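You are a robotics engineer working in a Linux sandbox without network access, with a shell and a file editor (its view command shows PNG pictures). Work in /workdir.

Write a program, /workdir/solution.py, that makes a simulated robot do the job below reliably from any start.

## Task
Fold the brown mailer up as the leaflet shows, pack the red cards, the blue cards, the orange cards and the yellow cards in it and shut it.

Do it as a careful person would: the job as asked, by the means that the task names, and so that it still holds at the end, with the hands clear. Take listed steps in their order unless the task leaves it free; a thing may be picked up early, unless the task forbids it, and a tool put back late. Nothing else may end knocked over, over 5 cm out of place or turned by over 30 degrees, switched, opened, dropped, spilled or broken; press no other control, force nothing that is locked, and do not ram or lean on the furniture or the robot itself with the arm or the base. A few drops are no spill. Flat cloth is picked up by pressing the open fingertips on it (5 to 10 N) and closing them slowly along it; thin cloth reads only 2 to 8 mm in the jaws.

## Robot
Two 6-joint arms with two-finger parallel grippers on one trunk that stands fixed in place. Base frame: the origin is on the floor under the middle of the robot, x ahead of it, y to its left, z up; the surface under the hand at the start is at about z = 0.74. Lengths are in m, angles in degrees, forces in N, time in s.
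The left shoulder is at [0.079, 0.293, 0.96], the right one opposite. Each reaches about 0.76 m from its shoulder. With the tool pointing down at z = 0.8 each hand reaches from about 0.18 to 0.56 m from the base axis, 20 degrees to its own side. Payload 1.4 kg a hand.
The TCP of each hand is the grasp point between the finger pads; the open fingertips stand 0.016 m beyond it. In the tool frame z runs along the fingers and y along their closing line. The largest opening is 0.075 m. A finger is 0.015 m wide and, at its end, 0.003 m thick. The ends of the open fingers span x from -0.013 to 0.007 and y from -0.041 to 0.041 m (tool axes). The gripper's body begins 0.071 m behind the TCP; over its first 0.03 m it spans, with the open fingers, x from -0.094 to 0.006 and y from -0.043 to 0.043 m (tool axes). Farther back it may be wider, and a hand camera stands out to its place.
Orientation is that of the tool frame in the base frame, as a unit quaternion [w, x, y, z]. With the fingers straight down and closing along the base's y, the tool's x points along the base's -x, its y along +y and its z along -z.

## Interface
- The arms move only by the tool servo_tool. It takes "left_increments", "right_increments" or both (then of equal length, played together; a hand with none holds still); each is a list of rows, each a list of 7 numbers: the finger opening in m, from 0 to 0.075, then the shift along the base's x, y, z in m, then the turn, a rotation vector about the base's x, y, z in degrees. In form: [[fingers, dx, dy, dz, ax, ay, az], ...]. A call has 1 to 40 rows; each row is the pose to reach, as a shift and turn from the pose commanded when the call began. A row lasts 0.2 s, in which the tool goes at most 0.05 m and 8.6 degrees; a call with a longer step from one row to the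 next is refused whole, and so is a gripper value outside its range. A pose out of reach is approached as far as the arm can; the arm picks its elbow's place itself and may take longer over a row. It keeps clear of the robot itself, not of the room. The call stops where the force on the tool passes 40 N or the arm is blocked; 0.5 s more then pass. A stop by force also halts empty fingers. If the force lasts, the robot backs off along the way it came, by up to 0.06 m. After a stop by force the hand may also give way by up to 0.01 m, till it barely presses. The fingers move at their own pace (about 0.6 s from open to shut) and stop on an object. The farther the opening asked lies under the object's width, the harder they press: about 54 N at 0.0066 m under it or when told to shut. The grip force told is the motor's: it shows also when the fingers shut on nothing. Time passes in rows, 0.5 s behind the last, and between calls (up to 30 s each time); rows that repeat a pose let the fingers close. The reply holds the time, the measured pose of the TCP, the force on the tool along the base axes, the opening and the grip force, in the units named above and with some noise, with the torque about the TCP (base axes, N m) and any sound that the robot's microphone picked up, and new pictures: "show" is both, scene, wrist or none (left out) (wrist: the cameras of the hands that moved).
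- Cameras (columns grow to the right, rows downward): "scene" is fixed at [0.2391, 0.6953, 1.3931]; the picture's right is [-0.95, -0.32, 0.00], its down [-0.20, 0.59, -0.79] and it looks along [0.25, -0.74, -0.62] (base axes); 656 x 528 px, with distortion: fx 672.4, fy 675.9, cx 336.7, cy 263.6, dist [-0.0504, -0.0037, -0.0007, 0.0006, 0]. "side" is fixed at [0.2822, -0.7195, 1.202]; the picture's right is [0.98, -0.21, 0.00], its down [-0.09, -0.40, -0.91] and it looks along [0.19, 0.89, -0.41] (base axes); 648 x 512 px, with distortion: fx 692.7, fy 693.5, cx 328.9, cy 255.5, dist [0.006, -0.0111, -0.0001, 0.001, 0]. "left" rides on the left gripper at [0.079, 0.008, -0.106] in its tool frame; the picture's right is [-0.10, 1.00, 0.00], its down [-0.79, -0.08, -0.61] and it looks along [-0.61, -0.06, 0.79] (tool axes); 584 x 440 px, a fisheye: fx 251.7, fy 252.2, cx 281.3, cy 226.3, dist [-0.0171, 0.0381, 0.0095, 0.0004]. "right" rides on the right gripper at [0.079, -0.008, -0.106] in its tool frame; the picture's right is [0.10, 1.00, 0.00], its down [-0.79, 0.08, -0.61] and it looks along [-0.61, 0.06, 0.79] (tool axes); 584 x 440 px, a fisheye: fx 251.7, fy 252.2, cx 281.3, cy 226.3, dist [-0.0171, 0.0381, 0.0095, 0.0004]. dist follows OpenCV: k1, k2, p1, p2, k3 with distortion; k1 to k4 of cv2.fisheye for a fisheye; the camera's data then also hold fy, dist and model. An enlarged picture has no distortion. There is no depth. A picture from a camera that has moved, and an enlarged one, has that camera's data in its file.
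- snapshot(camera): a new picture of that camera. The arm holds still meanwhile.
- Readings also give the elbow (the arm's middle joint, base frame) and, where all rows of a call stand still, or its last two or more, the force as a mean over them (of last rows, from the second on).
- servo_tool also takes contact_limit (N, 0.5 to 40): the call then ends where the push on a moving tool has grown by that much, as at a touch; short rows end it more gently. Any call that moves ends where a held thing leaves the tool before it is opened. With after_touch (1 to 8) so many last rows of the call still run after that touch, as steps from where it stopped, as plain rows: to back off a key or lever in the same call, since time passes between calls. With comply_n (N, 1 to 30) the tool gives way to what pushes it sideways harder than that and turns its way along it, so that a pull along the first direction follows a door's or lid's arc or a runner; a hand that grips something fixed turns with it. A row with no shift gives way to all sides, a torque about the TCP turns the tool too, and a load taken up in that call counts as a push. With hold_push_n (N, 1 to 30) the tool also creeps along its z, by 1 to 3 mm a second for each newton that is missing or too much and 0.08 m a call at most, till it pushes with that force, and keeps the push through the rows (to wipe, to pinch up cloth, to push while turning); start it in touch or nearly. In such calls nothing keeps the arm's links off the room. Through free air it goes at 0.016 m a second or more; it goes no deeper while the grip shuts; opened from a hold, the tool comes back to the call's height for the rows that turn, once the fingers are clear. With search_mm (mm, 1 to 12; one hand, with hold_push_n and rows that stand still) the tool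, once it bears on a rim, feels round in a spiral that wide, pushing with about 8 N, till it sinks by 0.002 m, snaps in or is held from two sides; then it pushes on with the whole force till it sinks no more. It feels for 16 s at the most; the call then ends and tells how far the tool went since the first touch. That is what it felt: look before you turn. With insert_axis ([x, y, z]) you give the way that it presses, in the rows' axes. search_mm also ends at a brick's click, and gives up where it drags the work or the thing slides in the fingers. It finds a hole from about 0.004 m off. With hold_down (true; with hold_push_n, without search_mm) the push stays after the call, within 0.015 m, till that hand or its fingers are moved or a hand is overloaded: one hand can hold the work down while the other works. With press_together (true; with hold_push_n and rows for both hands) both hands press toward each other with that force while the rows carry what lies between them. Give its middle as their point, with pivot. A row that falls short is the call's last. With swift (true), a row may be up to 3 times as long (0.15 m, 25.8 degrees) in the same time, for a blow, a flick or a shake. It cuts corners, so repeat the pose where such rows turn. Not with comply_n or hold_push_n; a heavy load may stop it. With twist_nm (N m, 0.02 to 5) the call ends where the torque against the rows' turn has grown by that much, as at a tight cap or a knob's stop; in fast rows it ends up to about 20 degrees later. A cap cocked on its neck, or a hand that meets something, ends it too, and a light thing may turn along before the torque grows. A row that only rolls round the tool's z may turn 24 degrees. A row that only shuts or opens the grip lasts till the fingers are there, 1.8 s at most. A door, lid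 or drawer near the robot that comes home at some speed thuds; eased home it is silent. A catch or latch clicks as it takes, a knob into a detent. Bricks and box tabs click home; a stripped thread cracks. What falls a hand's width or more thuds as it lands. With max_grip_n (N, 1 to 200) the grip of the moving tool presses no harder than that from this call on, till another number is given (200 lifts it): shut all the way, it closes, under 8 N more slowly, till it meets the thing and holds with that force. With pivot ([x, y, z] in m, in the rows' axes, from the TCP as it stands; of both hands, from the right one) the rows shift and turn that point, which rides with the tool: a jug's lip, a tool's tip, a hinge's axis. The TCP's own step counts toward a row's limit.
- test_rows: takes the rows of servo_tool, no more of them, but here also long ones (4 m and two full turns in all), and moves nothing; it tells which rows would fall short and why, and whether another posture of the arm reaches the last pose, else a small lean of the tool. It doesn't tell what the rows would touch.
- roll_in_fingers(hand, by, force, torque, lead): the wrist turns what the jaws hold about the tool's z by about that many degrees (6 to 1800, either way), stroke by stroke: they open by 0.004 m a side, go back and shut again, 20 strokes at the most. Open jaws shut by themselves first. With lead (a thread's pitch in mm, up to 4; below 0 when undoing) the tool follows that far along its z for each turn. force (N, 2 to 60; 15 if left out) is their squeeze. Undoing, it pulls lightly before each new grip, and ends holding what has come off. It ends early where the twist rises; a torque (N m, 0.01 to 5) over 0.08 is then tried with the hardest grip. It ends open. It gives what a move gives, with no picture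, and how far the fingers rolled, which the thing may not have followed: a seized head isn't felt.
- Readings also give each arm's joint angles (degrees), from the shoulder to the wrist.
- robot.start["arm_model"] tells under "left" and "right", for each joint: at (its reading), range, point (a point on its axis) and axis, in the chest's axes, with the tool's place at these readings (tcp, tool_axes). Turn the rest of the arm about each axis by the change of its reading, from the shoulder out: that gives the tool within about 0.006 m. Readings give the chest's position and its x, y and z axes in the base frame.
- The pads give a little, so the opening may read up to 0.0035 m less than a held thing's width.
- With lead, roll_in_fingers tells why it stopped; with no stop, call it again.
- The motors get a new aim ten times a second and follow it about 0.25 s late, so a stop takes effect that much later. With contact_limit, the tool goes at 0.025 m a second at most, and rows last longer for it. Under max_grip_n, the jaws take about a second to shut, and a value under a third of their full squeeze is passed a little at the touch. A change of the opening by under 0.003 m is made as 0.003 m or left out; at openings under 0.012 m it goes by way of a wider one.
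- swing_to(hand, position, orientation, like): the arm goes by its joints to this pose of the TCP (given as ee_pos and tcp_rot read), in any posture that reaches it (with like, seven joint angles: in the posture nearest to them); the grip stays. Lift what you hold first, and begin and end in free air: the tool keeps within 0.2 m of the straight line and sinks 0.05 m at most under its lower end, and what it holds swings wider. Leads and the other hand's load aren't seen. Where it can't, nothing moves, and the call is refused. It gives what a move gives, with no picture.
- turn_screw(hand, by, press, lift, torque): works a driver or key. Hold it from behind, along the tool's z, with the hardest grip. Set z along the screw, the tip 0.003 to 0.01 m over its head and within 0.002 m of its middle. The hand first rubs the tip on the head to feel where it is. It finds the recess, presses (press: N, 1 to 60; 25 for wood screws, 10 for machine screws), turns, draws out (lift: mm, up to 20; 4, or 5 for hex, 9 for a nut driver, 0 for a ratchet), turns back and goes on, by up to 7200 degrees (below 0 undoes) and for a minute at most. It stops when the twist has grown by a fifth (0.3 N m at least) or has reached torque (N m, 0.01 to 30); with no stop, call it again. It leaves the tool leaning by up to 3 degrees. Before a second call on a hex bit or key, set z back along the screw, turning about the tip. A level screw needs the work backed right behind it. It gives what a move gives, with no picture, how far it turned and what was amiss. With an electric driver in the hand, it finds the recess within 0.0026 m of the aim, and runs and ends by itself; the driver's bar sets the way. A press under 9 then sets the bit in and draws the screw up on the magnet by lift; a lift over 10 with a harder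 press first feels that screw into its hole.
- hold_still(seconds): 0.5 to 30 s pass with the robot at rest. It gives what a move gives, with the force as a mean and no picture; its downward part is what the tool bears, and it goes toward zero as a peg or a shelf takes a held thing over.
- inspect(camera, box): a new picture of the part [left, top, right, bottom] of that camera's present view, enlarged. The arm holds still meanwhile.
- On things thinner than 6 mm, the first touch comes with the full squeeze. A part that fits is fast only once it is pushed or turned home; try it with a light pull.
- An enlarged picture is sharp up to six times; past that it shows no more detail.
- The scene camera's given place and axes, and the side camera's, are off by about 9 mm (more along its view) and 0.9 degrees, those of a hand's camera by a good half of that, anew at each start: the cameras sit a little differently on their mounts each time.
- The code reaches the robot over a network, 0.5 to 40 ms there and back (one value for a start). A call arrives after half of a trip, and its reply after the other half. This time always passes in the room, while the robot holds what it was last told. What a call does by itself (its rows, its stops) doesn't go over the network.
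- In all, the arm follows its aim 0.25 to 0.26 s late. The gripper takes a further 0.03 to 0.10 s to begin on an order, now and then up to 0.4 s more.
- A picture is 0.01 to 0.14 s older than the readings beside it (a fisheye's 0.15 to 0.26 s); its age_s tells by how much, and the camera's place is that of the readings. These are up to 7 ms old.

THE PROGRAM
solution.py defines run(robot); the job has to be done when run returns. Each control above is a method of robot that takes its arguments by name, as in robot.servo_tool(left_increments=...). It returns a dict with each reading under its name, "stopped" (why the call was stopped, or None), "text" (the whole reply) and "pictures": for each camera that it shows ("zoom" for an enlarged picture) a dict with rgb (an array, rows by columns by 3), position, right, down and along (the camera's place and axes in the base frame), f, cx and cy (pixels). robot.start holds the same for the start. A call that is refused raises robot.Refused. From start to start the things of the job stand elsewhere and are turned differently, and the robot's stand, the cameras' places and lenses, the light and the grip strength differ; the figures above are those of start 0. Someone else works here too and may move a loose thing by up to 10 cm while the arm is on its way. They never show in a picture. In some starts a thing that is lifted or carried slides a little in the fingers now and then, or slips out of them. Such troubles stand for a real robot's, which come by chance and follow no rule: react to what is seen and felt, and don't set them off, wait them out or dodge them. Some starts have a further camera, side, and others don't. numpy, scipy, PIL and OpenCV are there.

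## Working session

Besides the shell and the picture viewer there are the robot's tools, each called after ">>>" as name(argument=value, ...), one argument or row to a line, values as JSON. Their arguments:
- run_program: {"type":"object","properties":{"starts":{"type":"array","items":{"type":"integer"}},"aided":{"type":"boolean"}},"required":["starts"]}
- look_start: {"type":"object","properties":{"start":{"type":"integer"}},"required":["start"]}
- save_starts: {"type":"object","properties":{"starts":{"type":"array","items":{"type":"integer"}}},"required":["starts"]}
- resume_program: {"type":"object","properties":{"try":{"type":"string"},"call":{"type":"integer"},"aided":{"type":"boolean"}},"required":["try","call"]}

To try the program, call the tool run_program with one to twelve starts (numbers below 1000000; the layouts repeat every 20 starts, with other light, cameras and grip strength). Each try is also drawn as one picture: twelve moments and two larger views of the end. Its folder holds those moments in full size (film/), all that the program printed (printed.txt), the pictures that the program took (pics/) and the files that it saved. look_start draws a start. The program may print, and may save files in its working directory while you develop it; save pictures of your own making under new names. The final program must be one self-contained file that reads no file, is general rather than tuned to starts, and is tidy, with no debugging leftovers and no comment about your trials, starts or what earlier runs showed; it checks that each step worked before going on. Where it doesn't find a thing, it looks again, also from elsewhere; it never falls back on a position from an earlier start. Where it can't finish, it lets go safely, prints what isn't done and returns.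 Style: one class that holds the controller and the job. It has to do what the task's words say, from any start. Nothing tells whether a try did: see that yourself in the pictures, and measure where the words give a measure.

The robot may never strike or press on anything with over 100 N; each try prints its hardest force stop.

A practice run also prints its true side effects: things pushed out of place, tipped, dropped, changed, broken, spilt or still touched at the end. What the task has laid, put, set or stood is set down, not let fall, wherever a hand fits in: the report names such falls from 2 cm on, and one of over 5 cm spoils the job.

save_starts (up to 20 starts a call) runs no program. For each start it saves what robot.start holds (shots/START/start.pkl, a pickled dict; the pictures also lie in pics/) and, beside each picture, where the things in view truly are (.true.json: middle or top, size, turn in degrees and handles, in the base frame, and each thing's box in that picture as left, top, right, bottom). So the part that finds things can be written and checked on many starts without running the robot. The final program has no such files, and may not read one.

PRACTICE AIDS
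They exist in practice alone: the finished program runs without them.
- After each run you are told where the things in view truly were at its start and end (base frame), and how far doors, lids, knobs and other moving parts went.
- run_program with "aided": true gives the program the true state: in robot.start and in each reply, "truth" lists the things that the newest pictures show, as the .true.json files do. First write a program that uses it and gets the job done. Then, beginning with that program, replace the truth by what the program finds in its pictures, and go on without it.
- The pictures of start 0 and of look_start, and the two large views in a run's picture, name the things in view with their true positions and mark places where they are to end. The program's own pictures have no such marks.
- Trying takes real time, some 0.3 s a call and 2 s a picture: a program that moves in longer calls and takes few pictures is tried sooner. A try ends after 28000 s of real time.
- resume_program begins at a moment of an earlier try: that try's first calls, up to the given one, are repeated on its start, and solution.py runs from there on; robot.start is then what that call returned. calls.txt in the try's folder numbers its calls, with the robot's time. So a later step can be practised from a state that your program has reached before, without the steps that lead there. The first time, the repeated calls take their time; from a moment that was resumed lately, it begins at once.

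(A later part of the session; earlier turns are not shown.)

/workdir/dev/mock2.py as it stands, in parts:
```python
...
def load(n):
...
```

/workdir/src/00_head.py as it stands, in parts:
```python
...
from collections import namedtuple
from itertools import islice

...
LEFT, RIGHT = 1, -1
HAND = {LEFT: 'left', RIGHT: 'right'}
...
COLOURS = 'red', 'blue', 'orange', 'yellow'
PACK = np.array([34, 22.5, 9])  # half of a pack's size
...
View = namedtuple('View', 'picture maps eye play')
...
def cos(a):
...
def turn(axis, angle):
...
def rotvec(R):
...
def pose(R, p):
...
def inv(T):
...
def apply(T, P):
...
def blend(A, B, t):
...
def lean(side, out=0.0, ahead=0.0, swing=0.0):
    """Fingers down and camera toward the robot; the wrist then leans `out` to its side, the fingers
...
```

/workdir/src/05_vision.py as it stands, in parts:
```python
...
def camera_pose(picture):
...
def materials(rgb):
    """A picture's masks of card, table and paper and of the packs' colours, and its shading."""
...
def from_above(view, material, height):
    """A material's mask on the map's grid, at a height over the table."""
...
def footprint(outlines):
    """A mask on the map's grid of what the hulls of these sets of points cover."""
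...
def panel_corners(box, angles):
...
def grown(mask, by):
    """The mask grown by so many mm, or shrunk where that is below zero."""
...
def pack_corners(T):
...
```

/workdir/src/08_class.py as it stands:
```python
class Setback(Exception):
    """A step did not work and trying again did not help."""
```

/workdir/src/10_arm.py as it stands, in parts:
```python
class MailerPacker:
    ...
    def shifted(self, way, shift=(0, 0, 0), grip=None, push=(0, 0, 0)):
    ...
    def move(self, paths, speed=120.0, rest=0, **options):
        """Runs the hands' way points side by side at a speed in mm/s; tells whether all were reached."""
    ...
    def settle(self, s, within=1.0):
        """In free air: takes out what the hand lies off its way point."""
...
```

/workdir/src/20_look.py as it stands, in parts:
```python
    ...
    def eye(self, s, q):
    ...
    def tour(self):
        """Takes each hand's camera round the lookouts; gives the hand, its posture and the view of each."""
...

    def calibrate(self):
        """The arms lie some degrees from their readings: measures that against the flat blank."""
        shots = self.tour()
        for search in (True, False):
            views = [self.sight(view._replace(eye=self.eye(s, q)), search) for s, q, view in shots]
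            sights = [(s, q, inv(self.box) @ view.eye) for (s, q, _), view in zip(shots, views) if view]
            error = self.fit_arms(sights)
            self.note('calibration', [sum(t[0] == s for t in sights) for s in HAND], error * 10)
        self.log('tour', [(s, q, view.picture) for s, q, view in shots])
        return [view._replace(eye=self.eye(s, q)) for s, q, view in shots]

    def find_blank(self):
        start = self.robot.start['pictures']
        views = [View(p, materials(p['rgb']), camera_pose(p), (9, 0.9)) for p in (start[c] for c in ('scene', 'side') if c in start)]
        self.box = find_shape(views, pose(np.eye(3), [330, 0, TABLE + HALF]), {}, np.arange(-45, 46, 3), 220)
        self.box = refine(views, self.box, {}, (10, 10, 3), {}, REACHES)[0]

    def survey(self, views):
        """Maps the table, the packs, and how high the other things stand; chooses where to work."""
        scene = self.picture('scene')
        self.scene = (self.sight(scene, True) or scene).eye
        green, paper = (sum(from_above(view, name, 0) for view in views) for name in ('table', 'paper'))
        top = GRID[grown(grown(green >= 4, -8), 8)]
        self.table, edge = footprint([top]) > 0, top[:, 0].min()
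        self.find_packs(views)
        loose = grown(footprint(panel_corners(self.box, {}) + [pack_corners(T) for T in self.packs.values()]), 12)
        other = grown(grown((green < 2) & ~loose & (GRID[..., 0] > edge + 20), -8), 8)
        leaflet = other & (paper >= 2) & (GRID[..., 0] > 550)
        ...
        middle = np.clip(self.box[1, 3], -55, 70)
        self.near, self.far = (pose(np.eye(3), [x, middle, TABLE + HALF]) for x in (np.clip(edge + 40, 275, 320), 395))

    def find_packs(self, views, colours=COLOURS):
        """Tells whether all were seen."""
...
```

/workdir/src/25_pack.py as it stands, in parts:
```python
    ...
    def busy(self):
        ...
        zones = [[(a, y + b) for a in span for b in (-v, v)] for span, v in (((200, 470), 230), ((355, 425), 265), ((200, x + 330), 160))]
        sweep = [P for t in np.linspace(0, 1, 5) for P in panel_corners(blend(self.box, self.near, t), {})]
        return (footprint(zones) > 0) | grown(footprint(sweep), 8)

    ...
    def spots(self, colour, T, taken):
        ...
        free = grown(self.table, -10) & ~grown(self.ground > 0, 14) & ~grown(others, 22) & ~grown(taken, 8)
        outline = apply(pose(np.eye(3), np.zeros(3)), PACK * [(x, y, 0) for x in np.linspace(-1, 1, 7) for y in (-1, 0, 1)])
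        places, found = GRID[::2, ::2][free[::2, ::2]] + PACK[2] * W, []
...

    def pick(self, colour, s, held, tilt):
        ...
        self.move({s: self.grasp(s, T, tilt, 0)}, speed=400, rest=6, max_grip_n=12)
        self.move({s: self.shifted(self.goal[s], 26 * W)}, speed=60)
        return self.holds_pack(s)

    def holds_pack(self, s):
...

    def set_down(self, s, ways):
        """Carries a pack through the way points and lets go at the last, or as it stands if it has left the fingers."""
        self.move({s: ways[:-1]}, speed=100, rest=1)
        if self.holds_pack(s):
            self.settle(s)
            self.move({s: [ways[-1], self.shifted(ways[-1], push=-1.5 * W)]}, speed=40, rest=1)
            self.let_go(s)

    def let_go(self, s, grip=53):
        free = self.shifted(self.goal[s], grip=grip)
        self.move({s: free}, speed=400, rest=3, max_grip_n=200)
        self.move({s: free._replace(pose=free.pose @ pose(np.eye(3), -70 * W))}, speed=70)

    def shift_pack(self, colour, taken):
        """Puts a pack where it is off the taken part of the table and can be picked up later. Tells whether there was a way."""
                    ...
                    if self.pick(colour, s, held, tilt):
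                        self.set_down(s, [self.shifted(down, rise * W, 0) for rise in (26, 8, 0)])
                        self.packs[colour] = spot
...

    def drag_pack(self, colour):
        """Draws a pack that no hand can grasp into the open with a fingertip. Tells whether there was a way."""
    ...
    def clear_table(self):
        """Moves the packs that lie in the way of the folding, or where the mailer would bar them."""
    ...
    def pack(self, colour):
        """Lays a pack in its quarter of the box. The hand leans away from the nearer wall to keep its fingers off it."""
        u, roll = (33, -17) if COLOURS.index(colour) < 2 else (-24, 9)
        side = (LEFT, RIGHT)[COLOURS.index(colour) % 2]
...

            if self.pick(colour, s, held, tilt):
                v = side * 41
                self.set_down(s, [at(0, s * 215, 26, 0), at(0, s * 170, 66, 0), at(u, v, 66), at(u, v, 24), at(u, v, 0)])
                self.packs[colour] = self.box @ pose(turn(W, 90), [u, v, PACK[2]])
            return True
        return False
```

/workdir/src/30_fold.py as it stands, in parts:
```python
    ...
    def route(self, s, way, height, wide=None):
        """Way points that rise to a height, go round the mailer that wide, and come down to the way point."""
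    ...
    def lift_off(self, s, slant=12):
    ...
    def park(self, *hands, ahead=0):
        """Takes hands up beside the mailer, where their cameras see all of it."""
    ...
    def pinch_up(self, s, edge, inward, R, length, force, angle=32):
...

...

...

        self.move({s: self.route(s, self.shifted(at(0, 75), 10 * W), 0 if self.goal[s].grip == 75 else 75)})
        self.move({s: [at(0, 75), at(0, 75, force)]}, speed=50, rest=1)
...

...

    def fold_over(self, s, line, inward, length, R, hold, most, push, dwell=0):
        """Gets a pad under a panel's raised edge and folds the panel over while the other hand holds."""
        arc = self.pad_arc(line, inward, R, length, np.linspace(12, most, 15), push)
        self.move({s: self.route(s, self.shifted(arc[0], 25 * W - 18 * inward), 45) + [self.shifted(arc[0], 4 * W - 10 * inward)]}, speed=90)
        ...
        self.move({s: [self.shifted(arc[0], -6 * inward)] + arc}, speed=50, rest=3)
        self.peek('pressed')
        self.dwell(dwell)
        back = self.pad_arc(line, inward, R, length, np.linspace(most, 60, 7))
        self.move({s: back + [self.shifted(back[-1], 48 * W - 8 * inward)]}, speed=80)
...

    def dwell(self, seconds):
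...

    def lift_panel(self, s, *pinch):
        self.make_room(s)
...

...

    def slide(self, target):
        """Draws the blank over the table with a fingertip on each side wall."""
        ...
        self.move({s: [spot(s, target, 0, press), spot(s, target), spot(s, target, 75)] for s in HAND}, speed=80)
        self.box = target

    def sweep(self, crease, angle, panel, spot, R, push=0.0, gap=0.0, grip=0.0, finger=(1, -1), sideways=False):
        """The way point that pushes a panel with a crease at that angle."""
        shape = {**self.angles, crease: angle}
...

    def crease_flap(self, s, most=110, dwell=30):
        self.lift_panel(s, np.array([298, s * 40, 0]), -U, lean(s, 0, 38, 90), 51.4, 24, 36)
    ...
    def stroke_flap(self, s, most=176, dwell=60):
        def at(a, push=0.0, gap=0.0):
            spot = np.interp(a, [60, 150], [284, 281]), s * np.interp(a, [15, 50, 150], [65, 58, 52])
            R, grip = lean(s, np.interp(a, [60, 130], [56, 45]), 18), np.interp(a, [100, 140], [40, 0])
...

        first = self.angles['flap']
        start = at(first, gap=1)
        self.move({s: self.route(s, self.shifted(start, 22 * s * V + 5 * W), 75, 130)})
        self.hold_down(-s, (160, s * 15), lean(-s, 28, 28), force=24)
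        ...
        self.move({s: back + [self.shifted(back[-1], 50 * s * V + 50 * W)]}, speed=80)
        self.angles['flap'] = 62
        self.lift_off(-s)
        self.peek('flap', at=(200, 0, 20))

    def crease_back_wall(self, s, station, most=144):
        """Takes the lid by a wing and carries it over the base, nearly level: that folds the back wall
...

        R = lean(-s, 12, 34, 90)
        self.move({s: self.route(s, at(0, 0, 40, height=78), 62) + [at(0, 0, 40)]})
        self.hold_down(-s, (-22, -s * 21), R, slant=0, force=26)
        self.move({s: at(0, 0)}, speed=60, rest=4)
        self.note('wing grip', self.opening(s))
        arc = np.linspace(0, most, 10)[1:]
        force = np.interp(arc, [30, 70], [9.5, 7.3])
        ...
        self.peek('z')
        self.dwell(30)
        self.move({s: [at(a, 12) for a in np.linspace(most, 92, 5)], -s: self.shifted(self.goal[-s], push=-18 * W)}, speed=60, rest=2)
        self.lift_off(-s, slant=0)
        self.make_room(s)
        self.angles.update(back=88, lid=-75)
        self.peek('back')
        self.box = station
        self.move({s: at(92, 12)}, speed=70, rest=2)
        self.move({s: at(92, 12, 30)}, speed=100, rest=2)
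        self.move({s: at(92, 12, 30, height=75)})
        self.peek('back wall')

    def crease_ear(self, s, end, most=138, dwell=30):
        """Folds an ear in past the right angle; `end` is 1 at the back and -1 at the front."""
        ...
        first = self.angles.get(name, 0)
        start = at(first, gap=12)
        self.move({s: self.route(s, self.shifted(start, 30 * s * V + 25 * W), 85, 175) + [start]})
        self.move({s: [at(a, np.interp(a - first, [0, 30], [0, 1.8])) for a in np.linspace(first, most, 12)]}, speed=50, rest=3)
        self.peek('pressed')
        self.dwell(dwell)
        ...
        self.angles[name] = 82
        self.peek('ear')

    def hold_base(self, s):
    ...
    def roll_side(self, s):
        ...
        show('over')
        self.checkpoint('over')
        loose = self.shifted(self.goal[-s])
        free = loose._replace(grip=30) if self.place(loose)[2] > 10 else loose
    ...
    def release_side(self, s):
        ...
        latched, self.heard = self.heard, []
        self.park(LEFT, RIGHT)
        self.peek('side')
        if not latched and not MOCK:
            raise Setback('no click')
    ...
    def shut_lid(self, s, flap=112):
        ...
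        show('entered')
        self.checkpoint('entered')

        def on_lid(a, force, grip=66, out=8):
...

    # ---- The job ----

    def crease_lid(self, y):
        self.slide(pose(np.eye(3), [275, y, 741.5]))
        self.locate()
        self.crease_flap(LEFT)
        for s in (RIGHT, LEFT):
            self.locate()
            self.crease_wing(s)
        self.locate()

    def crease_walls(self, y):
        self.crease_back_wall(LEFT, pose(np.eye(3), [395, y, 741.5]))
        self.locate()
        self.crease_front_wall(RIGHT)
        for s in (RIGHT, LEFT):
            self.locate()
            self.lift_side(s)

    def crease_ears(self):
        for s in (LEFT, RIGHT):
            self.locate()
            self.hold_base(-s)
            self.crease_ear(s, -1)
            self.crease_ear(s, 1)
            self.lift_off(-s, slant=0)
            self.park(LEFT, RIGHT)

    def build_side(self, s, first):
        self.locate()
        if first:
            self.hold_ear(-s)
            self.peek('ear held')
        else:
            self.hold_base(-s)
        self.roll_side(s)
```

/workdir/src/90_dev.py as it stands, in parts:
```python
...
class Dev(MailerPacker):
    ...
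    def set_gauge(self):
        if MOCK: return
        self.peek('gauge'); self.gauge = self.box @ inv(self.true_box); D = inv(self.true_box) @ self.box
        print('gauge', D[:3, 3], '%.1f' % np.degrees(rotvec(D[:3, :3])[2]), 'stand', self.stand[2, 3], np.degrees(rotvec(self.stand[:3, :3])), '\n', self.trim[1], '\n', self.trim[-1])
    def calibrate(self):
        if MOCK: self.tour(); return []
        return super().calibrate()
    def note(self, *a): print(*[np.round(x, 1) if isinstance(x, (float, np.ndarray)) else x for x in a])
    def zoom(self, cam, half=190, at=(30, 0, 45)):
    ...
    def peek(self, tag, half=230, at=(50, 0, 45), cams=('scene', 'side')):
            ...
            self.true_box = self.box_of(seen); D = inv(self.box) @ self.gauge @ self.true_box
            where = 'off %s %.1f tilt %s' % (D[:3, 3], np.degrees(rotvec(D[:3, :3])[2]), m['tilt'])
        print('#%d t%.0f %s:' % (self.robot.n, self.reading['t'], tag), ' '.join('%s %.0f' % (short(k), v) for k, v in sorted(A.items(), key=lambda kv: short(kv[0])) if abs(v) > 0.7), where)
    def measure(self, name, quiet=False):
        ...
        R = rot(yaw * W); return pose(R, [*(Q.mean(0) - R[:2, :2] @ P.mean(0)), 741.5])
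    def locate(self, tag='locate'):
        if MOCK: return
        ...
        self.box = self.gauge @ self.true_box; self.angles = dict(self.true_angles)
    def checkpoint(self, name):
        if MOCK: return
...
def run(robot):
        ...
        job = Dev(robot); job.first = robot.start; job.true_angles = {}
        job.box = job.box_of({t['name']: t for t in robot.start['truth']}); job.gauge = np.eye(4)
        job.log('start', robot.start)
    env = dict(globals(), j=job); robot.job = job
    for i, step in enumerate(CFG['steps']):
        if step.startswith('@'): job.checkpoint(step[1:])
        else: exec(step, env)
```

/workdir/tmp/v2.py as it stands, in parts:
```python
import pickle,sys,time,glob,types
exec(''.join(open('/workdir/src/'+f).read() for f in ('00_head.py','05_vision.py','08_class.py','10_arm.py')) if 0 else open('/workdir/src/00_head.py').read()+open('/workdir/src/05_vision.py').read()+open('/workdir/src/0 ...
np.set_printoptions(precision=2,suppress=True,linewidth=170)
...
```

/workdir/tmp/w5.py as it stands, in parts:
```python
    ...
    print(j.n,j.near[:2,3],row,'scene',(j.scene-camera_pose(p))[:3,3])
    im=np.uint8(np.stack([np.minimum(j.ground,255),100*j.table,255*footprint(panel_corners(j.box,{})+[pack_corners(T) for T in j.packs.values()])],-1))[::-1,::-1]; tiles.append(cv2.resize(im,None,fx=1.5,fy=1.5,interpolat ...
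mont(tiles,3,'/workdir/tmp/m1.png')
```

```bash
cd /workdir && python3 - <<'E'
p='src/25_pack.py'; s=open(p).read()
def rep(a,b,n=1):
    global s
    assert a in s, a
    s=s.replace(a,b)
rep('''    def set_down(self, s, ways):
        """Carries a pack through the way points and lets go at the last, or as it stands if it has left the fingers."""
        self.move({s: ways[:-1]}, speed=100, rest=1)
        if self.holds_pack(s):
            self.settle(s)
            self.move({s: [ways[-1], self.shifted(ways[-1], push=-1.5 * W)]}, speed=40, rest=1)
            self.let_go(s)

    def let_go(self, s, grip=53):
        free = self.shifted(self.goal[s], grip=grip)
        self.move({s: free}, speed=400, rest=3, max_grip_n=200)
''','''    def set_down(self, s, carry, down):
        """Carries a pack through the way points, and lays it down unless it has left the fingers."""
        self.move({s: carry}, speed=100, rest=1)
        if self.holds_pack(s):
            self.settle(s)
            self.move({s: down + [self.shifted(down[-1], push=-1.5 * W)]}, speed=40, rest=1)
        self.let_go(s)

    def let_go(self, s):
        free = self.shifted(self.goal[s], grip=52)
        self.move({s: free}, speed=400, rest=3, max_grip_n=200)
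''')
rep('''        self.move({s: self.shifted(self.goal[s], 26 * W)}, speed=60)
        return self.holds_pack(s)
''','''        if not self.holds_pack(s):
            self.let_go(s)
            return False
        self.move({s: self.shifted(self.goal[s], 26 * W)}, speed=60)
        return True
''')
rep("self.set_down(s, [self.shifted(down, rise * W, 0) for rise in (26, 8, 0)])","self.set_down(s, [self.shifted(down, rise * W, 0) for rise in (26, 10)], [down._replace(grip=0)])")
rep("(33, -17) if COLOURS.index(colour) < 2 else (-24, 9)","(30, -16) if COLOURS.index(colour) < 2 else (-26, 11)")
rep('''                v = side * 41
                self.set_down(s, [at(0, s * 215, 26, 0), at(0, s * 170, 66, 0), at(u, v, 66), at(u, v, 24), at(u, v, 0)])
                self.packs[colour] = self.box @ pose(turn(W, 90), [u, v, PACK[2]])
''','''                carry = [at(0, s * 200, 26, 0), at(0, s * 160, 66, 0), at(u / 2, side * 41, 66), at(u, side * 41, 24)]
                self.set_down(s, carry, [at(u, side * 41, 4), at(u, side * 36, 0)])
                self.peek('laid', half=110, at=(0, 0, 30))
''')
rep("blend(self.box, self.near, t), {})]","blend(self.box, self.station, t), self.angles)]")
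rep("        outline = apply(pose(np.eye(3), np.zeros(3)), PACK * [(x, y, 0) for x in np.linspace(-1, 1, 7) for y in (-1, 0, 1)])","        outline = PACK * [(x, y, 0) for x in np.linspace(-1, 1, 7) for y in (-1, 0, 1)]")
open(p,'w').write(s)

p='src/20_look.py'; s=open(p).read()
rep("""for x in (np.clip(edge + 40, 275, 320), 395))
""","""for x in (np.clip(edge + 40, 275, 320), 395))
        self.station = self.near
""")
open(p,'w').write(s)

p='src/30_fold.py'; s=open(p).read()
rep("self.route(s, self.shifted(at(0, 75), 10 * W), 0 if self.goal[s].grip == 75 else 75)","self.route(s, self.shifted(at(0, 75), 10 * W), 75)")
rep("    def fold_over(self, s, line, inward, length, R, hold, most, push, dwell=0):","    def fold_over(self, s, line, inward, length, R, hold, first, most, push):")
rep("np.linspace(12, most, 15), push)","np.linspace(max(12, first - 15), most, 15), push)")
rep("""        self.peek('pressed')
        self.dwell(dwell)
        back = self.pad_arc""","""        self.peek('pressed')
        self.dwell(30)
        back = self.pad_arc""")
a=s.index("    def lift_panel("); b=s.index("    def slide(")
s=s[:a]+'''    def lift_panel(self, name, s, *pinch):
        """Gets a flat panel's edge off the table, so that a finger finds room under it."""
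        def attempt(_):
            self.make_room(s)
            self.angles[name] = 12 if self.pinch_up(s, *pinch) else 3
            self.look(name)

        self.insist(lambda: self.angles.get(name, 0) > 6, attempt, 'a panel does not come off the table', 6)

    def crease_wing(self, s, most):
        name = 'wing', s
        self.lift_panel(name, s, np.array([200, s * 130, 0]), -s * V, lean(s, 0, 33), 48, 20)
        self.fold_over(s, np.array([200, s * 82, 0]), -s * V, 48, lean(s, 20, 33), ((185, -s * 26), lean(-s, 22, 25)), self.angles[name], most, 4.5)
        self.angles[name] = 90
        self.look(name)

    def lift_side(self, s):
        self.lift_panel(('inner', s), s, np.array([0, s * 213.2, 0]), -s * V, lean(s, 0, 15), 59, 20, 36)

    def crease_front_wall(self, s, most):
        self.lift_panel('front', s, np.array([-121.7, s * 40, 0]), U, lean(s, 0, 20, 90), 57.7, 26, 36)
        self.fold_over(s, np.array([-64, s * 22, 0]), U, 57.7, lean(s, -18, 38, 90), ((23, -s * 30), lean(-s, -2, 36, 90), 0, 0, 25), self.angles['front'], most, 7)
        self.angles.update({'front': 86, ('front ear', s): -20, ('front ear', -s): -20})
        self.look('front', ('front ear', s), ('front ear', -s))

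'''+s[b:]
rep("""        self.box = target

    def sweep""","""        self.box = target
        self.look()

    def sweep""")
a=s.index("    def crease_flap("); b=s.index("        def at(a, push=0.0, gap=0.0):\n            spot = np.interp(a, [60, 150]")
s=s[:a]+"    def crease_flap(self, s, most):\n"+s[b:]
rep("""        first = self.angles['flap']
        start = at(first, gap=1)
""","""        self.lift_panel('flap', s, np.array([298, s * 40, 0]), -U, lean(s, 0, 38, 90), 51.4, 24, 36)
        first = self.angles['flap']
        start = at(first, gap=1)
""")
rep("""        self.dwell(dwell)
        back = [at(a) for a in np.linspace(most, 45, 7)]""","""        self.dwell(30)
        back = [at(a) for a in np.linspace(most, 45, 7)]""")
rep("""        self.angles['flap'] = 62
        self.lift_off(-s)
        self.peek('flap', at=(200, 0, 20))
""","""        self.angles['flap'] = 75
        self.lift_off(-s)
        self.look('flap')
""")
rep("def crease_back_wall(self, s, station, most=144):","def crease_back_wall(self, s, most):")
rep("""        R = lean(-s, 12, 34, 90)
        self.move({s: self.route(s, at(0, 0, 40, height=78), 62) + [at(0, 0, 40)]})
""","""        R, first = lean(-s, 12, 34, 90), self.angles.get('back', 0)
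        pitch = first + self.angles.get('lid', 0)
        self.move({s: self.route(s, at(first, pitch, 40, height=78), 62) + [at(first, pitch, 40)]})
""")
rep("self.move({s: at(0, 0)}, speed=60, rest=4)","self.move({s: at(first, pitch)}, speed=60, rest=4)")
rep("arc = np.linspace(0, most, 10)[1:]","arc = np.linspace(first, most, 10)[1:]")
rep("""        self.angles.update(back=88, lid=-75)
        self.peek('back')
        self.box = station
""","""        self.angles.update(back=88, lid=-75)
        self.box = self.station = self.far
""")
rep("""        self.peek('back wall')
""","""        self.angles.update({'back': 75, 'lid': -70, ('back ear', s): -10, ('back ear', -s): -10})
        self.look('back', 'lid', ('back ear', s), ('back ear', -s))
""")
rep("def crease_ear(self, s, end, most=138, dwell=30):","def crease_ear(self, s, end, most):")
rep("""        start = at(first, gap=12)
        self.move({s: self.route(s, self.shifted(start, 30 * s * V + 25 * W), 85, 175) + [start]})
""","""        start = at(first, gap=12)
        self.hold_base(-s)
        self.move({s: self.route(s, self.shifted(start, 30 * s * V + 25 * W), 85, 175) + [start]})
""")
rep("""        self.dwell(dwell)
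        back = [at(a) for a in np.linspace(most, 65, 6)]""","""        self.dwell(30)
        back = [at(a) for a in np.linspace(most, 65, 6)]""")
rep("""        self.peek('ear')
""","""        self.lift_off(-s, slant=0)
        self.look(name, name[0].split()[0], 'lid')
""")
rep("""        self.park(LEFT, RIGHT)
        self.peek('side')
""","""        self.look(('outer', s), 'back', 'lid')
""")
rep("        self.checkpoint('over')\n","")
rep("        self.checkpoint('entered')\n","")
s=s[:s.index("    # ---- The job")]+'''    # ---- The job ----

    def insist(self, done, attempt, failure, tries=4):
        for count in range(tries + 1):
            if done():
                return
            if count < tries:
                attempt(count)
        raise Setback(failure)

    def at_station(self):
        off = inv(self.station) @ self.box
        return np.linalg.norm(off[:2, 3]) < 14 and off[0, 0] > cos(4)

    def arrange(self):
        """Clears the table and slides the blank to its station, where either is needed."""
        def attempt(_):
            self.slide(self.station)
            self.clear_table()

        self.clear_table()
        self.insist(self.at_station, attempt, 'the blank does not slide into reach')

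    def crease(self, name, least, fold, most):
        """Folds a crease, farther each time, till it stays at the least angle."""
        def attempt(count):
            self.arrange()
            fold(most + 7 * count)

        self.insist(lambda: self.angles.get(name, 0) >= least, attempt, 'a crease does not stay folded')

    def crease_lid(self):
        self.crease('flap', 66, partial(self.crease_flap, RIGHT), 100)
        for s in HAND:
            self.crease(('wing', s), 83, partial(self.crease_wing, s), 155)

    def crease_walls(self):
        self.crease('back', 55, partial(self.crease_back_wall, LEFT), 144)
        self.crease('front', 75, partial(self.crease_front_wall, RIGHT), 152)
        for s in HAND:
            self.arrange()
            self.lift_side(s)

    def crease_ears(self):
        for s in HAND:
            for end, name in ((-1, 'front ear'), (1, 'back ear')):
                self.crease((name, s), 72, partial(self.crease_ear, s, end), 138)

    def build_side(self, s, first):
        if first:
            self.hold_ear(-s)
            self.peek('ear held')
        else:
            self.hold_base(-s)
        self.roll_side(s)

    def pack_all(self):
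        def attempt(colour, _):
            if not (self.pack(colour) or self.shift_pack(colour, footprint(panel_corners(self.box, self.angles))) or self.drag_pack(colour)):
                raise Setback(f'no hand can get at the {colour} cards')
            self.look()

        for colour in COLOURS:
            self.insist(partial(self.in_box, colour), partial(attempt, colour), f'the {colour} cards are not in the mailer', 8)

    def close_box(self):
        self.carry_box(LEFT, pose(turn(W, -22), self.far[:3, 3]))
        self.raise_lid(RIGHT)
        self.look('lid')
        self.hold_wall(LEFT)
        self.look('lid', hands=[RIGHT])
        self.bend_lid(RIGHT)
        self.look('lid', 'flap', hands=[RIGHT])
        self.shut_lid(RIGHT)
        self.lift_off(LEFT, slant=0)
        self.look('lid')
'''
open(p,'w').write(s)
p='src/00_head.py'; s=open(p).read()
rep("from itertools","from functools import partial\nfrom itertools")
open(p,'w').write(s)

p='src/90_dev.py'; s=open(p).read()
a=s.index("    def calibrate(self):"); b=s.index("    def note(")
s=s[:a]+'''    def calibrate(self):
        if MOCK: self.tour(); return []
        return super().calibrate()
    def survey(self, views):
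        if MOCK:
            self.__dict__.update(pickle.load(open('/workdir/tmp/maps/%d.pkl' % self.robot._r.tag, 'rb'))); self.station = self.near; return
        super().survey(views); self.set_gauge()
        self.log('map', {k: getattr(self, k) for k in ('table', 'ground', 'near', 'far', 'packs', 'box')})
    def find_packs(self, views, colours=COLOURS):
        return True if MOCK else super().find_packs(views, colours)
    def view(self, s):
        return View(None, None, None, None) if MOCK else super().view(s)
    def holds_pack(self, s): return MOCK or super().holds_pack(s)
    def look(self, *creases, hands=HAND):
        if MOCK: return self.park(*hands)
        super().look(*creases, hands=hands)
        if not CFG.get('truth', 1):
            return print('#%d look %.2f' % (self.robot.n, self.share), self.box[:2, 3], '%.1f' % np.degrees(rotvec(self.box[:3, :3])[2]), ' '.join('%s %.0f' % (short(k), self.angles[k]) for k in creases))
        box, angles, packs = self.box, dict(self.angles), dict(self.packs); self.peek(None)
        for k in angles:
            if k not in self.fresh and (k in creases or k in ('back', 'lid')): self.measure(k, True)
        D = inv(self.gauge @ self.true_box) @ box; T = self.true_angles
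        print('#%d look %.2f at' % (self.robot.n, self.share), box[:2, 3].round(), '%.0f' % np.degrees(rotvec(box[:3, :3])[2]), 'err', D[:2, 3], '%.1f' % np.degrees(rotvec(D[:3, :3])[2]),
              ' '.join('%s %.0f(%+.0f)' % (short(k), T.get(k, 0), angles[k] - T.get(k, 0)) for k in angles if k in creases or abs(angles[k] - T.get(k, 0)) > 4))
        self.log('truth', (self.gauge @ self.true_box, dict(T), set(self.fresh), {c: self.seen.get(c + ' cards') for c in COLOURS}, self.gauge))
        if CFG.get('truth', 1) == 2: self.box = self.gauge @ self.true_box; self.angles = {k: T.get(k, 0) for k in angles}
'''+s[b:]
rep("""        print('#%d t%.0f %s:' % (self.robot.n, self.reading['t'], tag), ' '.join('%s %.0f' % (short(k), v) for k, v in sorted(A.items(), key=lambda kv: short(kv[0])) if abs(v) > 0.7), where)""",
"""        old = getattr(self, 'told', {}); self.told = dict(self.true_angles)
        if tag: print('#%d t%.0f %s:' % (self.robot.n, self.reading['t'], tag), ' '.join('%s %.0f' % (short(k), v) for k, v in sorted(A.items(), key=lambda kv: short(kv[0])) if abs(v - old.get(k, 0)) > 2), where)""")
rep("""        if MOCK: return
        A, seen = {}, {}""","""        if MOCK or not CFG.get('truth', 1): return
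        A, seen = {}, {}""")
rep("""        if MOCK: return
        self.peek('gauge')""","""        if MOCK or not CFG.get('truth', 1): return
        self.peek(None)""")
rep("""'stand', self.stand[2, 3], np.degrees(rotvec(self.stand[:3, :3])), '\\n', self.trim[1], '\\n', self.trim[-1])""","""'near', self.near[:2, 3])""")
a=s.index("    def locate(self"); b=s.index("    def checkpoint(")
s=s[:a]+s[b:]
rep("""        job.box = job.box_of({t['name']: t for t in robot.start['truth']}); job.gauge = np.eye(4)
""","""        job.gauge = np.eye(4)
        if MOCK: job.box = job.box_of({t['name']: t for t in robot.start['truth']})
""")
rep("""        else: exec(step, env)""","""        else:
            try: exec(step, env)
            except Setback as e: print('SETBACK', step, e, file=__import__('sys').stderr if MOCK else None); break
    print('END t %.0f' % job.reading['t'])""")
s=s.replace("tilt %s' % (D[:3, 3],","tilt %s' % (D[:2, 3],")
open(p,'w').write(s)
E
mkdir -p tmp/maps; sed -i "s#    im=np.uint8(np.stack(\[np.minimum#    pickle.dump({k:getattr(j,k) for k in ('table','ground','near','far','packs','box')},open('/workdir/tmp/maps/%d.pkl'%(j.n%20),'wb'))\n    im=np.uint8(np.stack([np.minimum#" tmp/w5.py; python3 tmp/w5.py >/dev/null
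./b.sh '{"steps":["j.survey(0)","j.park(1,-1)","j.arrange()"]}'; time python3 dev/mock2.py 0,1,15,17,18 -v 2>&1 | cut -c1-200
```

```text
!! 1 call 1 ['park:927'] {'ik right': (4, ('0/11', 'j4'))}
!! 1 call 11 ['arrange:1305', 'clear_table:873', '<genexpr>:873', 'shift_pack:840', 'set_down:818'] {'body right': (4, ('11/13', 0))}
!! 1 call 12 ['arrange:1305', 'clear_table:873', '<genexpr>:873', 'shift_pack:840', 'set_down:820', 'settle:556'] {'body right': (4, ('1/2', 0))}
!! 1 call 13 ['arrange:1305', 'clear_table:873', '<genexpr>:873', 'shift_pack:840', 'set_down:820', 'settle:556'] {'body right': (4, ('1/2', 0))}
!! 1 call 14 ['arrange:1305', 'clear_table:873', '<genexpr>:873', 'shift_pack:840', 'set_down:820', 'settle:556'] {'body right': (4, ('1/2', 0))}
!! 1 call 15 ['arrange:1305', 'clear_table:873', '<genexpr>:873', 'shift_pack:840', 'set_down:821'] {'body right': (0, ('3/4', 0))}
!! 1 call 16 ['arrange:1305', 'clear_table:873', '<genexpr>:873', 'shift_pack:840', 'set_down:822', 'let_go:826'] {'body right': (8, ('3/4', 0))}
!! 1 call 17 ['arrange:1305', 'clear_table:873', '<genexpr>:873', 'shift_pack:840', 'set_down:822', 'let_go:827'] {'body right': (-2, ('1/5', 0))}
!! 1 call 64 ['arrange:1306', 'insist:1292', 'attempt:1302', 'slide:1029'] {'body right': (28, ('5/6', 4))}
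!! 1 call 77 ['arrange:1306', 'insist:1292', 'attempt:1303', 'clear_table:873', '<genexpr>:873', 'shift_pack:840', 'set_down:818'] {'arms': (-33, ('19/26', (17, 4))), 'body left': (-32, ('24/26', 10))
!! 1 call 78 ['arrange:1306', 'insist:1292', 'attempt:1303', 'clear_table:873', '<genexpr>:873', 'shift_pack:840', 'set_down:820', 'settle:556'] {'body left': (-32, ('0/2', 10)), 'arms': (-1, ('1/2', 
!! 1 call 79 ['arrange:1306', 'insist:1292', 'attempt:1303', 'clear_table:873', '<genexpr>:873', 'shift_pack:840', 'set_down:820', 'settle:556'] {'body left': (-33, ('0/2', 10)), 'arms': (0, ('1/2', (
!! 1 call 80 ['arrange:1306', 'insist:1292', 'attempt:1303', 'clear_table:873', '<genexpr>:873', 'shift_pack:840', 'set_down:820', 'settle:556'] {'body left': (-30, ('1/2', 10)), 'arms': (-1, ('1/2', 
!! 1 call 81 ['arrange:1306', 'insist:1292', 'attempt:1303', 'clear_table:873', '<genexpr>:873', 'shift_pack:840', 'set_down:821'] {'body left': (-31, ('0/4', 10)), 'arms': (-1, ('0/4', (17, 0)))}
!! 1 call 82 ['arrange:1306', 'insist:1292', 'attempt:1303', 'clear_table:873', '<genexpr>:873', 'shift_pack:840', 'set_down:822', 'let_go:826'] {'body left': (-37, ('3/4', 10)), 'arms': (-2, ('3/4', 
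!! 1 call 83 ['arrange:1306', 'insist:1292', 'attempt:1303', 'clear_table:873', '<genexpr>:873', 'shift_pack:840', 'set_down:822', 'let_go:827'] {'body left': (-26, ('0/5', 10)), 'arms': (3, ('0/5', (
!! 1 call 84 ['arrange:1306', 'insist:1292', 'attempt:1303', 'clear_table:876', 'look:1404', 'park:927'] {'body left': (-6, ('0/17', 11)), 'arms': (-6, ('2/17', (17, 20)))}
shift orange [602.9 172.6] [584. 184.]
pick orange 1 30 [0. 0.]
shift blue [ 505.1 -168. ] [ 592. -208.]
pick blue -1 22 [0. 0.]
drag yellow [604.  -81.8] [ 521.2 -154.2] 0 42 0
drag yellow [604.  -81.8] [ 521.2 -154.2] 0 42 0
drag yellow [604.  -81.8] [ 521.2 -154.2] 0 42 0
drag yellow [604.  -81.8] [ 521.2 -154.2] 0 42 0
drag yellow [604.  -81.8] [ 521.2 -154.2] 0 42 0
drag yellow [604.  -81.8] [ 521.2 -154.2] 0 42 0
drag yellow [604.  -81.8] [ 521.2 -154.2] 0 42 0
drag yellow [604.  -81.8] [ 521.2 -154.2] 0 42 0
drag yellow [604.  -81.8] [ 521.2 -154.2] 0 42 0
drag yellow [604.  -81.8] [ 521.2 -154.2] 0 42 0
drag yellow [604.  -81.8] [ 595.6 -136.1] 0 42 0
drag yellow [604.  -81.8] [ 595.6 -136.1] 0 42 0
drag yellow [604.  -81.8] [ 595.6 -136.1] 0 42 0
drag yellow [604.  -81.8] [ 595.6 -136.1] 0 42 0
drag yellow [604.  -81.8] [ 595.6 -136.1] 0 42 0
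drag yellow [604.  -81.8] [ 595.6 -136.1] 0 42 0
drag yellow [604.  -81.8] [ 595.6 -136.1] 0 42 0
drag yellow [604.  -81.8] [ 595.6 -136.1] 0 42 0
drag yellow [604.  -81.8] [ 595.6 -136.1] 0 42 0
drag yellow [604.  -81.8] [ 595.6 -136.1] 0 42 0
drag yellow [604.  -81.8] [ 595.6 -136.1] 0 42 0
drag yellow [604.  -81.8] [ 595.6 -136.1] 0 42 0
END t 334

shift blue [ 446.7 -246.9] [ 312. -288.]
pick blue -1 22 [0. 0.]
drag red [446.4 152.1] [422.3 201.5] 0 25 0
drag red [446.4 152.1] [422.3 201.5] 0 25 0
drag red [446.4 152.1] [422.3 201.5] 0 25 0
drag red [446.4 152.1] [422.3 201.5] 0 25 0
drag red [446.4 152.1] [422.3 201.5] 0 25 0
drag red [446.4 152.1] [422.3 201.5] 0 25 0
drag red [446.4 152.1] [422.3 201.5] 0 25 0
drag red [446.4 152.1] [422.3 201.5] 0 25 0
drag red [446.4 152.1] [422.3 201.5] 0 25 0
drag red [446.4 152.1] [422.3 201.5] 0 25 0
drag red [446.4 152.1] [422.3 201.5] 0 25 0
shift red [446.4 152.1] [ 152. -224.]
pick red 1 22 [0. 0.]
left crowding []
END t 191

shift blue [ 439.9 -102.4] [ 512. -136.]
pick blue -1 22 [0. 0.]
shift red [406.5 289. ] [608. 304.]
pick red 1 22 [0. 0.]
drag yellow [ 584.9 -144.6] [ 562.6 -164.8] 0 25 0
drag yellow [ 584.9 -144.6] [ 562.6 -164.8] 0 25 0
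drag yellow [ 584.9 -144.6] [ 562.6 -164.8] 0 25 0
drag yellow [ 584.9 -144.6] [ 562.6 -164.8] 0 25 0
drag yellow [ 584.9 -144.6] [ 562.6 -164.8] 0 25 0
drag yellow [ 584.9 -144.6] [ 562.6 -164.8] 0 25 0
drag yellow [ 584.9 -144.6] [ 562.6 -164.8] 0 25 0
drag yellow [ 584.9 -144.6] [ 562.6 -164.8] 0 25 0
drag yellow [ 584.9 -144.6] [ 562.6 -164.8] 0 25 0
drag yellow [ 584.9 -144.6] [ 562.6 -164.8] 0 25 0
drag yellow [ 584.9 -144.6] [ 562.6 -164.8] 0 25 0
drag yellow [ 584.9 -144.6] [ 562.6 -164.8] 0 25 0
drag yellow [ 584.9 -144.6] [ 562.6 -164.8] 0 25 0
drag yellow [ 584.9 -144.6] [ 562.6 -164.8] 0 25 0
drag yellow [ 584.9 -144.6] [ 562.6 -164.8] 0 25 0
drag yellow [ 584.9 -144.6] [ 562.6 -164.8] 0 25 0
drag yellow [ 584.9 -144.6] [ 562.6 -164.8] 0 25 0
drag yellow [ 584.9 -144.6] [ 562.6 -164.8] 0 25 0
drag yellow [ 584.9 -144.6] [ 562.6 -164.8] 0 25 0
drag yellow [ 584.9 -144.6] [ 562.6 -164.8] 0 25 0
drag yellow [ 584.9 -144.6] [ 562.6 -164.8] 0 25 0
drag yellow [ 584.9 -144.6] [ 562.6 -164.8] 0 25 0
END t 313

drag orange [702.7 321.2] [628.  292.5] 0 42 0
drag orange [702.7 321.2] [628.  292.5] 0 42 0
drag orange [702.7 321.2] [628.  292.5] 0 42 0
drag orange [702.7 321.2] [628.  292.5] 0 42 0
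drag orange [702.7 321.2] [628.  292.5] 0 42 0
drag orange [702.7 321.2] [628.  292.5] 0 42 0
drag orange [702.7 321.2] [628.  292.5] 0 42 0
drag orange [702.7 321.2] [628.  292.5] 0 42 0
drag orange [702.7 321.2] [628.  292.5] 0 42 0
drag orange [702.7 321.2] [628.  292.5] 0 42 0
drag orange [702.7 321.2] [628.  292.5] 0 42 0
drag orange [702.7 321.2] [628.  292.5] 0 42 0
drag orange [702.7 321.2] [619.7 249. ] 0 42 0
drag orange [702.7 321.2] [619.7 249. ] 0 42 0
drag orange [702.7 321.2] [619.7 249. ] 0 42 0
drag orange [702.7 321.2] [619.7 249. ] 0 42 0
drag orange [702.7 321.2] [619.7 249. ] 0 42 0
drag orange [702.7 321.2] [619.7 249. ] 0 42 0
drag orange [702.7 321.2] [619.7 249. ] 0 42 0
drag orange [702.7 321.2] [619.7 249. ] 0 42 0
drag orange [702.7 321.2] [619.7 249. ] 0 42 0
drag orange [702.7 321.2] [619.7 249. ] 0 42 0
drag orange [702.7 321.2] [619.7 249. ] 0 42 0
drag orange [702.7 321.2] [619.7 249. ] 0 42 0
END t 334

drag orange [645.   -9.1] [588.4  85.2] -35 20 90
drag orange [645.   -9.1] [588.4  85.2] -35 20 90
drag orange [645.   -9.1] [588.4  85.2] -35 20 90
drag orange [645.   -9.1] [588.4  85.2] -35 20 90
drag orange [645.   -9.1] [588.4  85.2] -35 20 90
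drag orange [645.   -9.1] [588.4  85.2] -35 20 90
drag orange [645.   -9.1] [588.4  85.2] -35 20 90
drag orange [645.   -9.1] [588.4  85.2] -35 20 90
drag orange [645.   -9.1] [588.4  85.2] -35 20 90
drag orange [645.   -9.1] [588.4  85.2] -35 20 90
drag orange [645.   -9.1] [588.4  85.2] -35 20 90
drag orange [645.   -9.1] [588.4  85.2] -35 20 90
drag orange [645.   -9.1] [588.4  85.2] -35 20 90
drag orange [645.   -9.1] [588.4  85.2] -35 20 90
drag orange [645.   -9.1] [588.4  85.2] -35 20 90
drag orange [645.   -9.1] [588.4  85.2] -35 20 90
drag orange [645.   -9.1] [588.4  85.2] -35 20 90
drag orange [645.   -9.1] [588.4  85.2] -35 20 90
drag orange [645.   -9.1] [588.4  85.2] -35 20 90
drag orange [645.   -9.1] [588.4  85.2] -35 20 90
drag orange [645.   -9.1] [588.4  85.2] -35 20 90
drag orange [645.   -9.1] [588.4  85.2] -35 20 90
drag orange [645.   -9.1] [588.4  85.2] -35 20 90
drag orange [645.   -9.1] [588.4  85.2] -35 20 90
END t 340

dry run done: 102 calls 340 s
real	3m28.924s
user	3m27.272s
sys	0m0.102s
```

```bash
cd /workdir && cat > tmp/w7.py <<'E'
exec(open('/workdir/tmp/off.py').read())
import os
M0=pickle.load(open('/workdir/tmp/maps/0.pkl','rb')); REF={-90:(234,-310),-40:(306,-308),-15:(310,-382),10:(372,-338),-65:(238,-383)}
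for n in range(20):
    if n in (0,1,15,17,18): continue
    T=truth_of(n); m=T['brown mailer']; box=pose(turn(W,m['yaw']+90),[*1000*np.array(m['centre'][:2]),741.5]); r=T.get('pink ticket roll')
    if r: d=1000*np.array(r['centre'][:2])-REF[int(r['yaw'])]
    else:
        st=pickle.load(open('/workdir/shots/%d/start.pkl'%n,'rb')); V_=[View(p,materials(p['rgb']),camera_pose(p),0) for p in st['pictures'].values()]
        g=sum(from_above(v,'table',0) for v in V_)>0; free=(M0['table']&(M0['ground']==0))*1.0-.6
        d=np.array(max(((a,b) for a in range(-100,151,50) for b in range(-200,101,50)),key=lambda d:(np.roll(free,(d[0]//4,d[1]//4),(0,1))*g).sum()),float)
    sh=lambda im: cv2.warpAffine(np.float32(im),np.float32([[1,0,d[1]/4],[0,1,d[0]/4]]),im.shape[::-1],flags=cv2.INTER_NEAREST,borderMode=cv2.BORDER_REPLICATE)
    y=np.clip(box[1,3],-55,70); packs={c:pose(turn(W,T[c+' cards']['yaw']+90),1000*np.array(T[c+' cards']['centre'])) for c in COLOURS}
    ground=sh(M0['ground']); ground[grown(footprint([pack_corners(P) for P in packs.values()]),4)]=0
    print(n,d,bool(r),end='; ')
    pickle.dump(dict(table=sh(M0['table'])>0,ground=ground,near=pose(np.eye(3),[np.clip(215+d[0],275,320),y,741.5]),far=pose(np.eye(3),[395,y,741.5]),packs=packs,box=box),open('/workdir/tmp/maps/%d.pkl'%n,'wb'))
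E
python3 tmp/w7.py; cat > tmp/w8.py <<'E'
exec(open('/workdir/tmp/off.py').read())
tiles=[]
for n in range(20):
    M=pickle.load(open('/workdir/tmp/maps/%d.pkl'%n,'rb')); x,y=M['near'][:2,3]
    zones=footprint([[(a, y + b) for a in span for b in v] for span, v in (((200, 470), (-230,230)), ((355, 425), (-265,265)), ((200, 520), (-160,160)),((200,x+330),(-160,0)),((200,800),(-125,125)))])
    im=np.uint8(np.stack([np.minimum(M['ground']*2,255),100*M['table']+40*zones,255*footprint([pack_corners(T) for T in M['packs'].values()])+60*footprint(panel_corners(M['box'],{}))],-1))[::-1,::-1][10:,25:-5]; tiles.append(cv2.resize(im,None,fx=1.3,fy=1.3,interpolation=0))
mont(tiles,5,'/workdir/tmp/m1.png',labels=range(20))
E
python3 tmp/w8.py
```

```text
2 [  50. -100.] True; 3 [   0. -100.] True; 4 [-50. -50.] True; 5 [  0. -50.] True; 6 [-50.   0.] True; 7 [-50.   0.] False; 8 [-50.   0.] True; 9 [-50. -50.] False; 10 [-50.  50.] True; 11 [100.  50.] True; 12 [100.  50.] True; 13 [-50.   0.] True; 14 [ 50. -50.] True; 16 [   0. -100.] False; 19 [0. 0.] True; 
```

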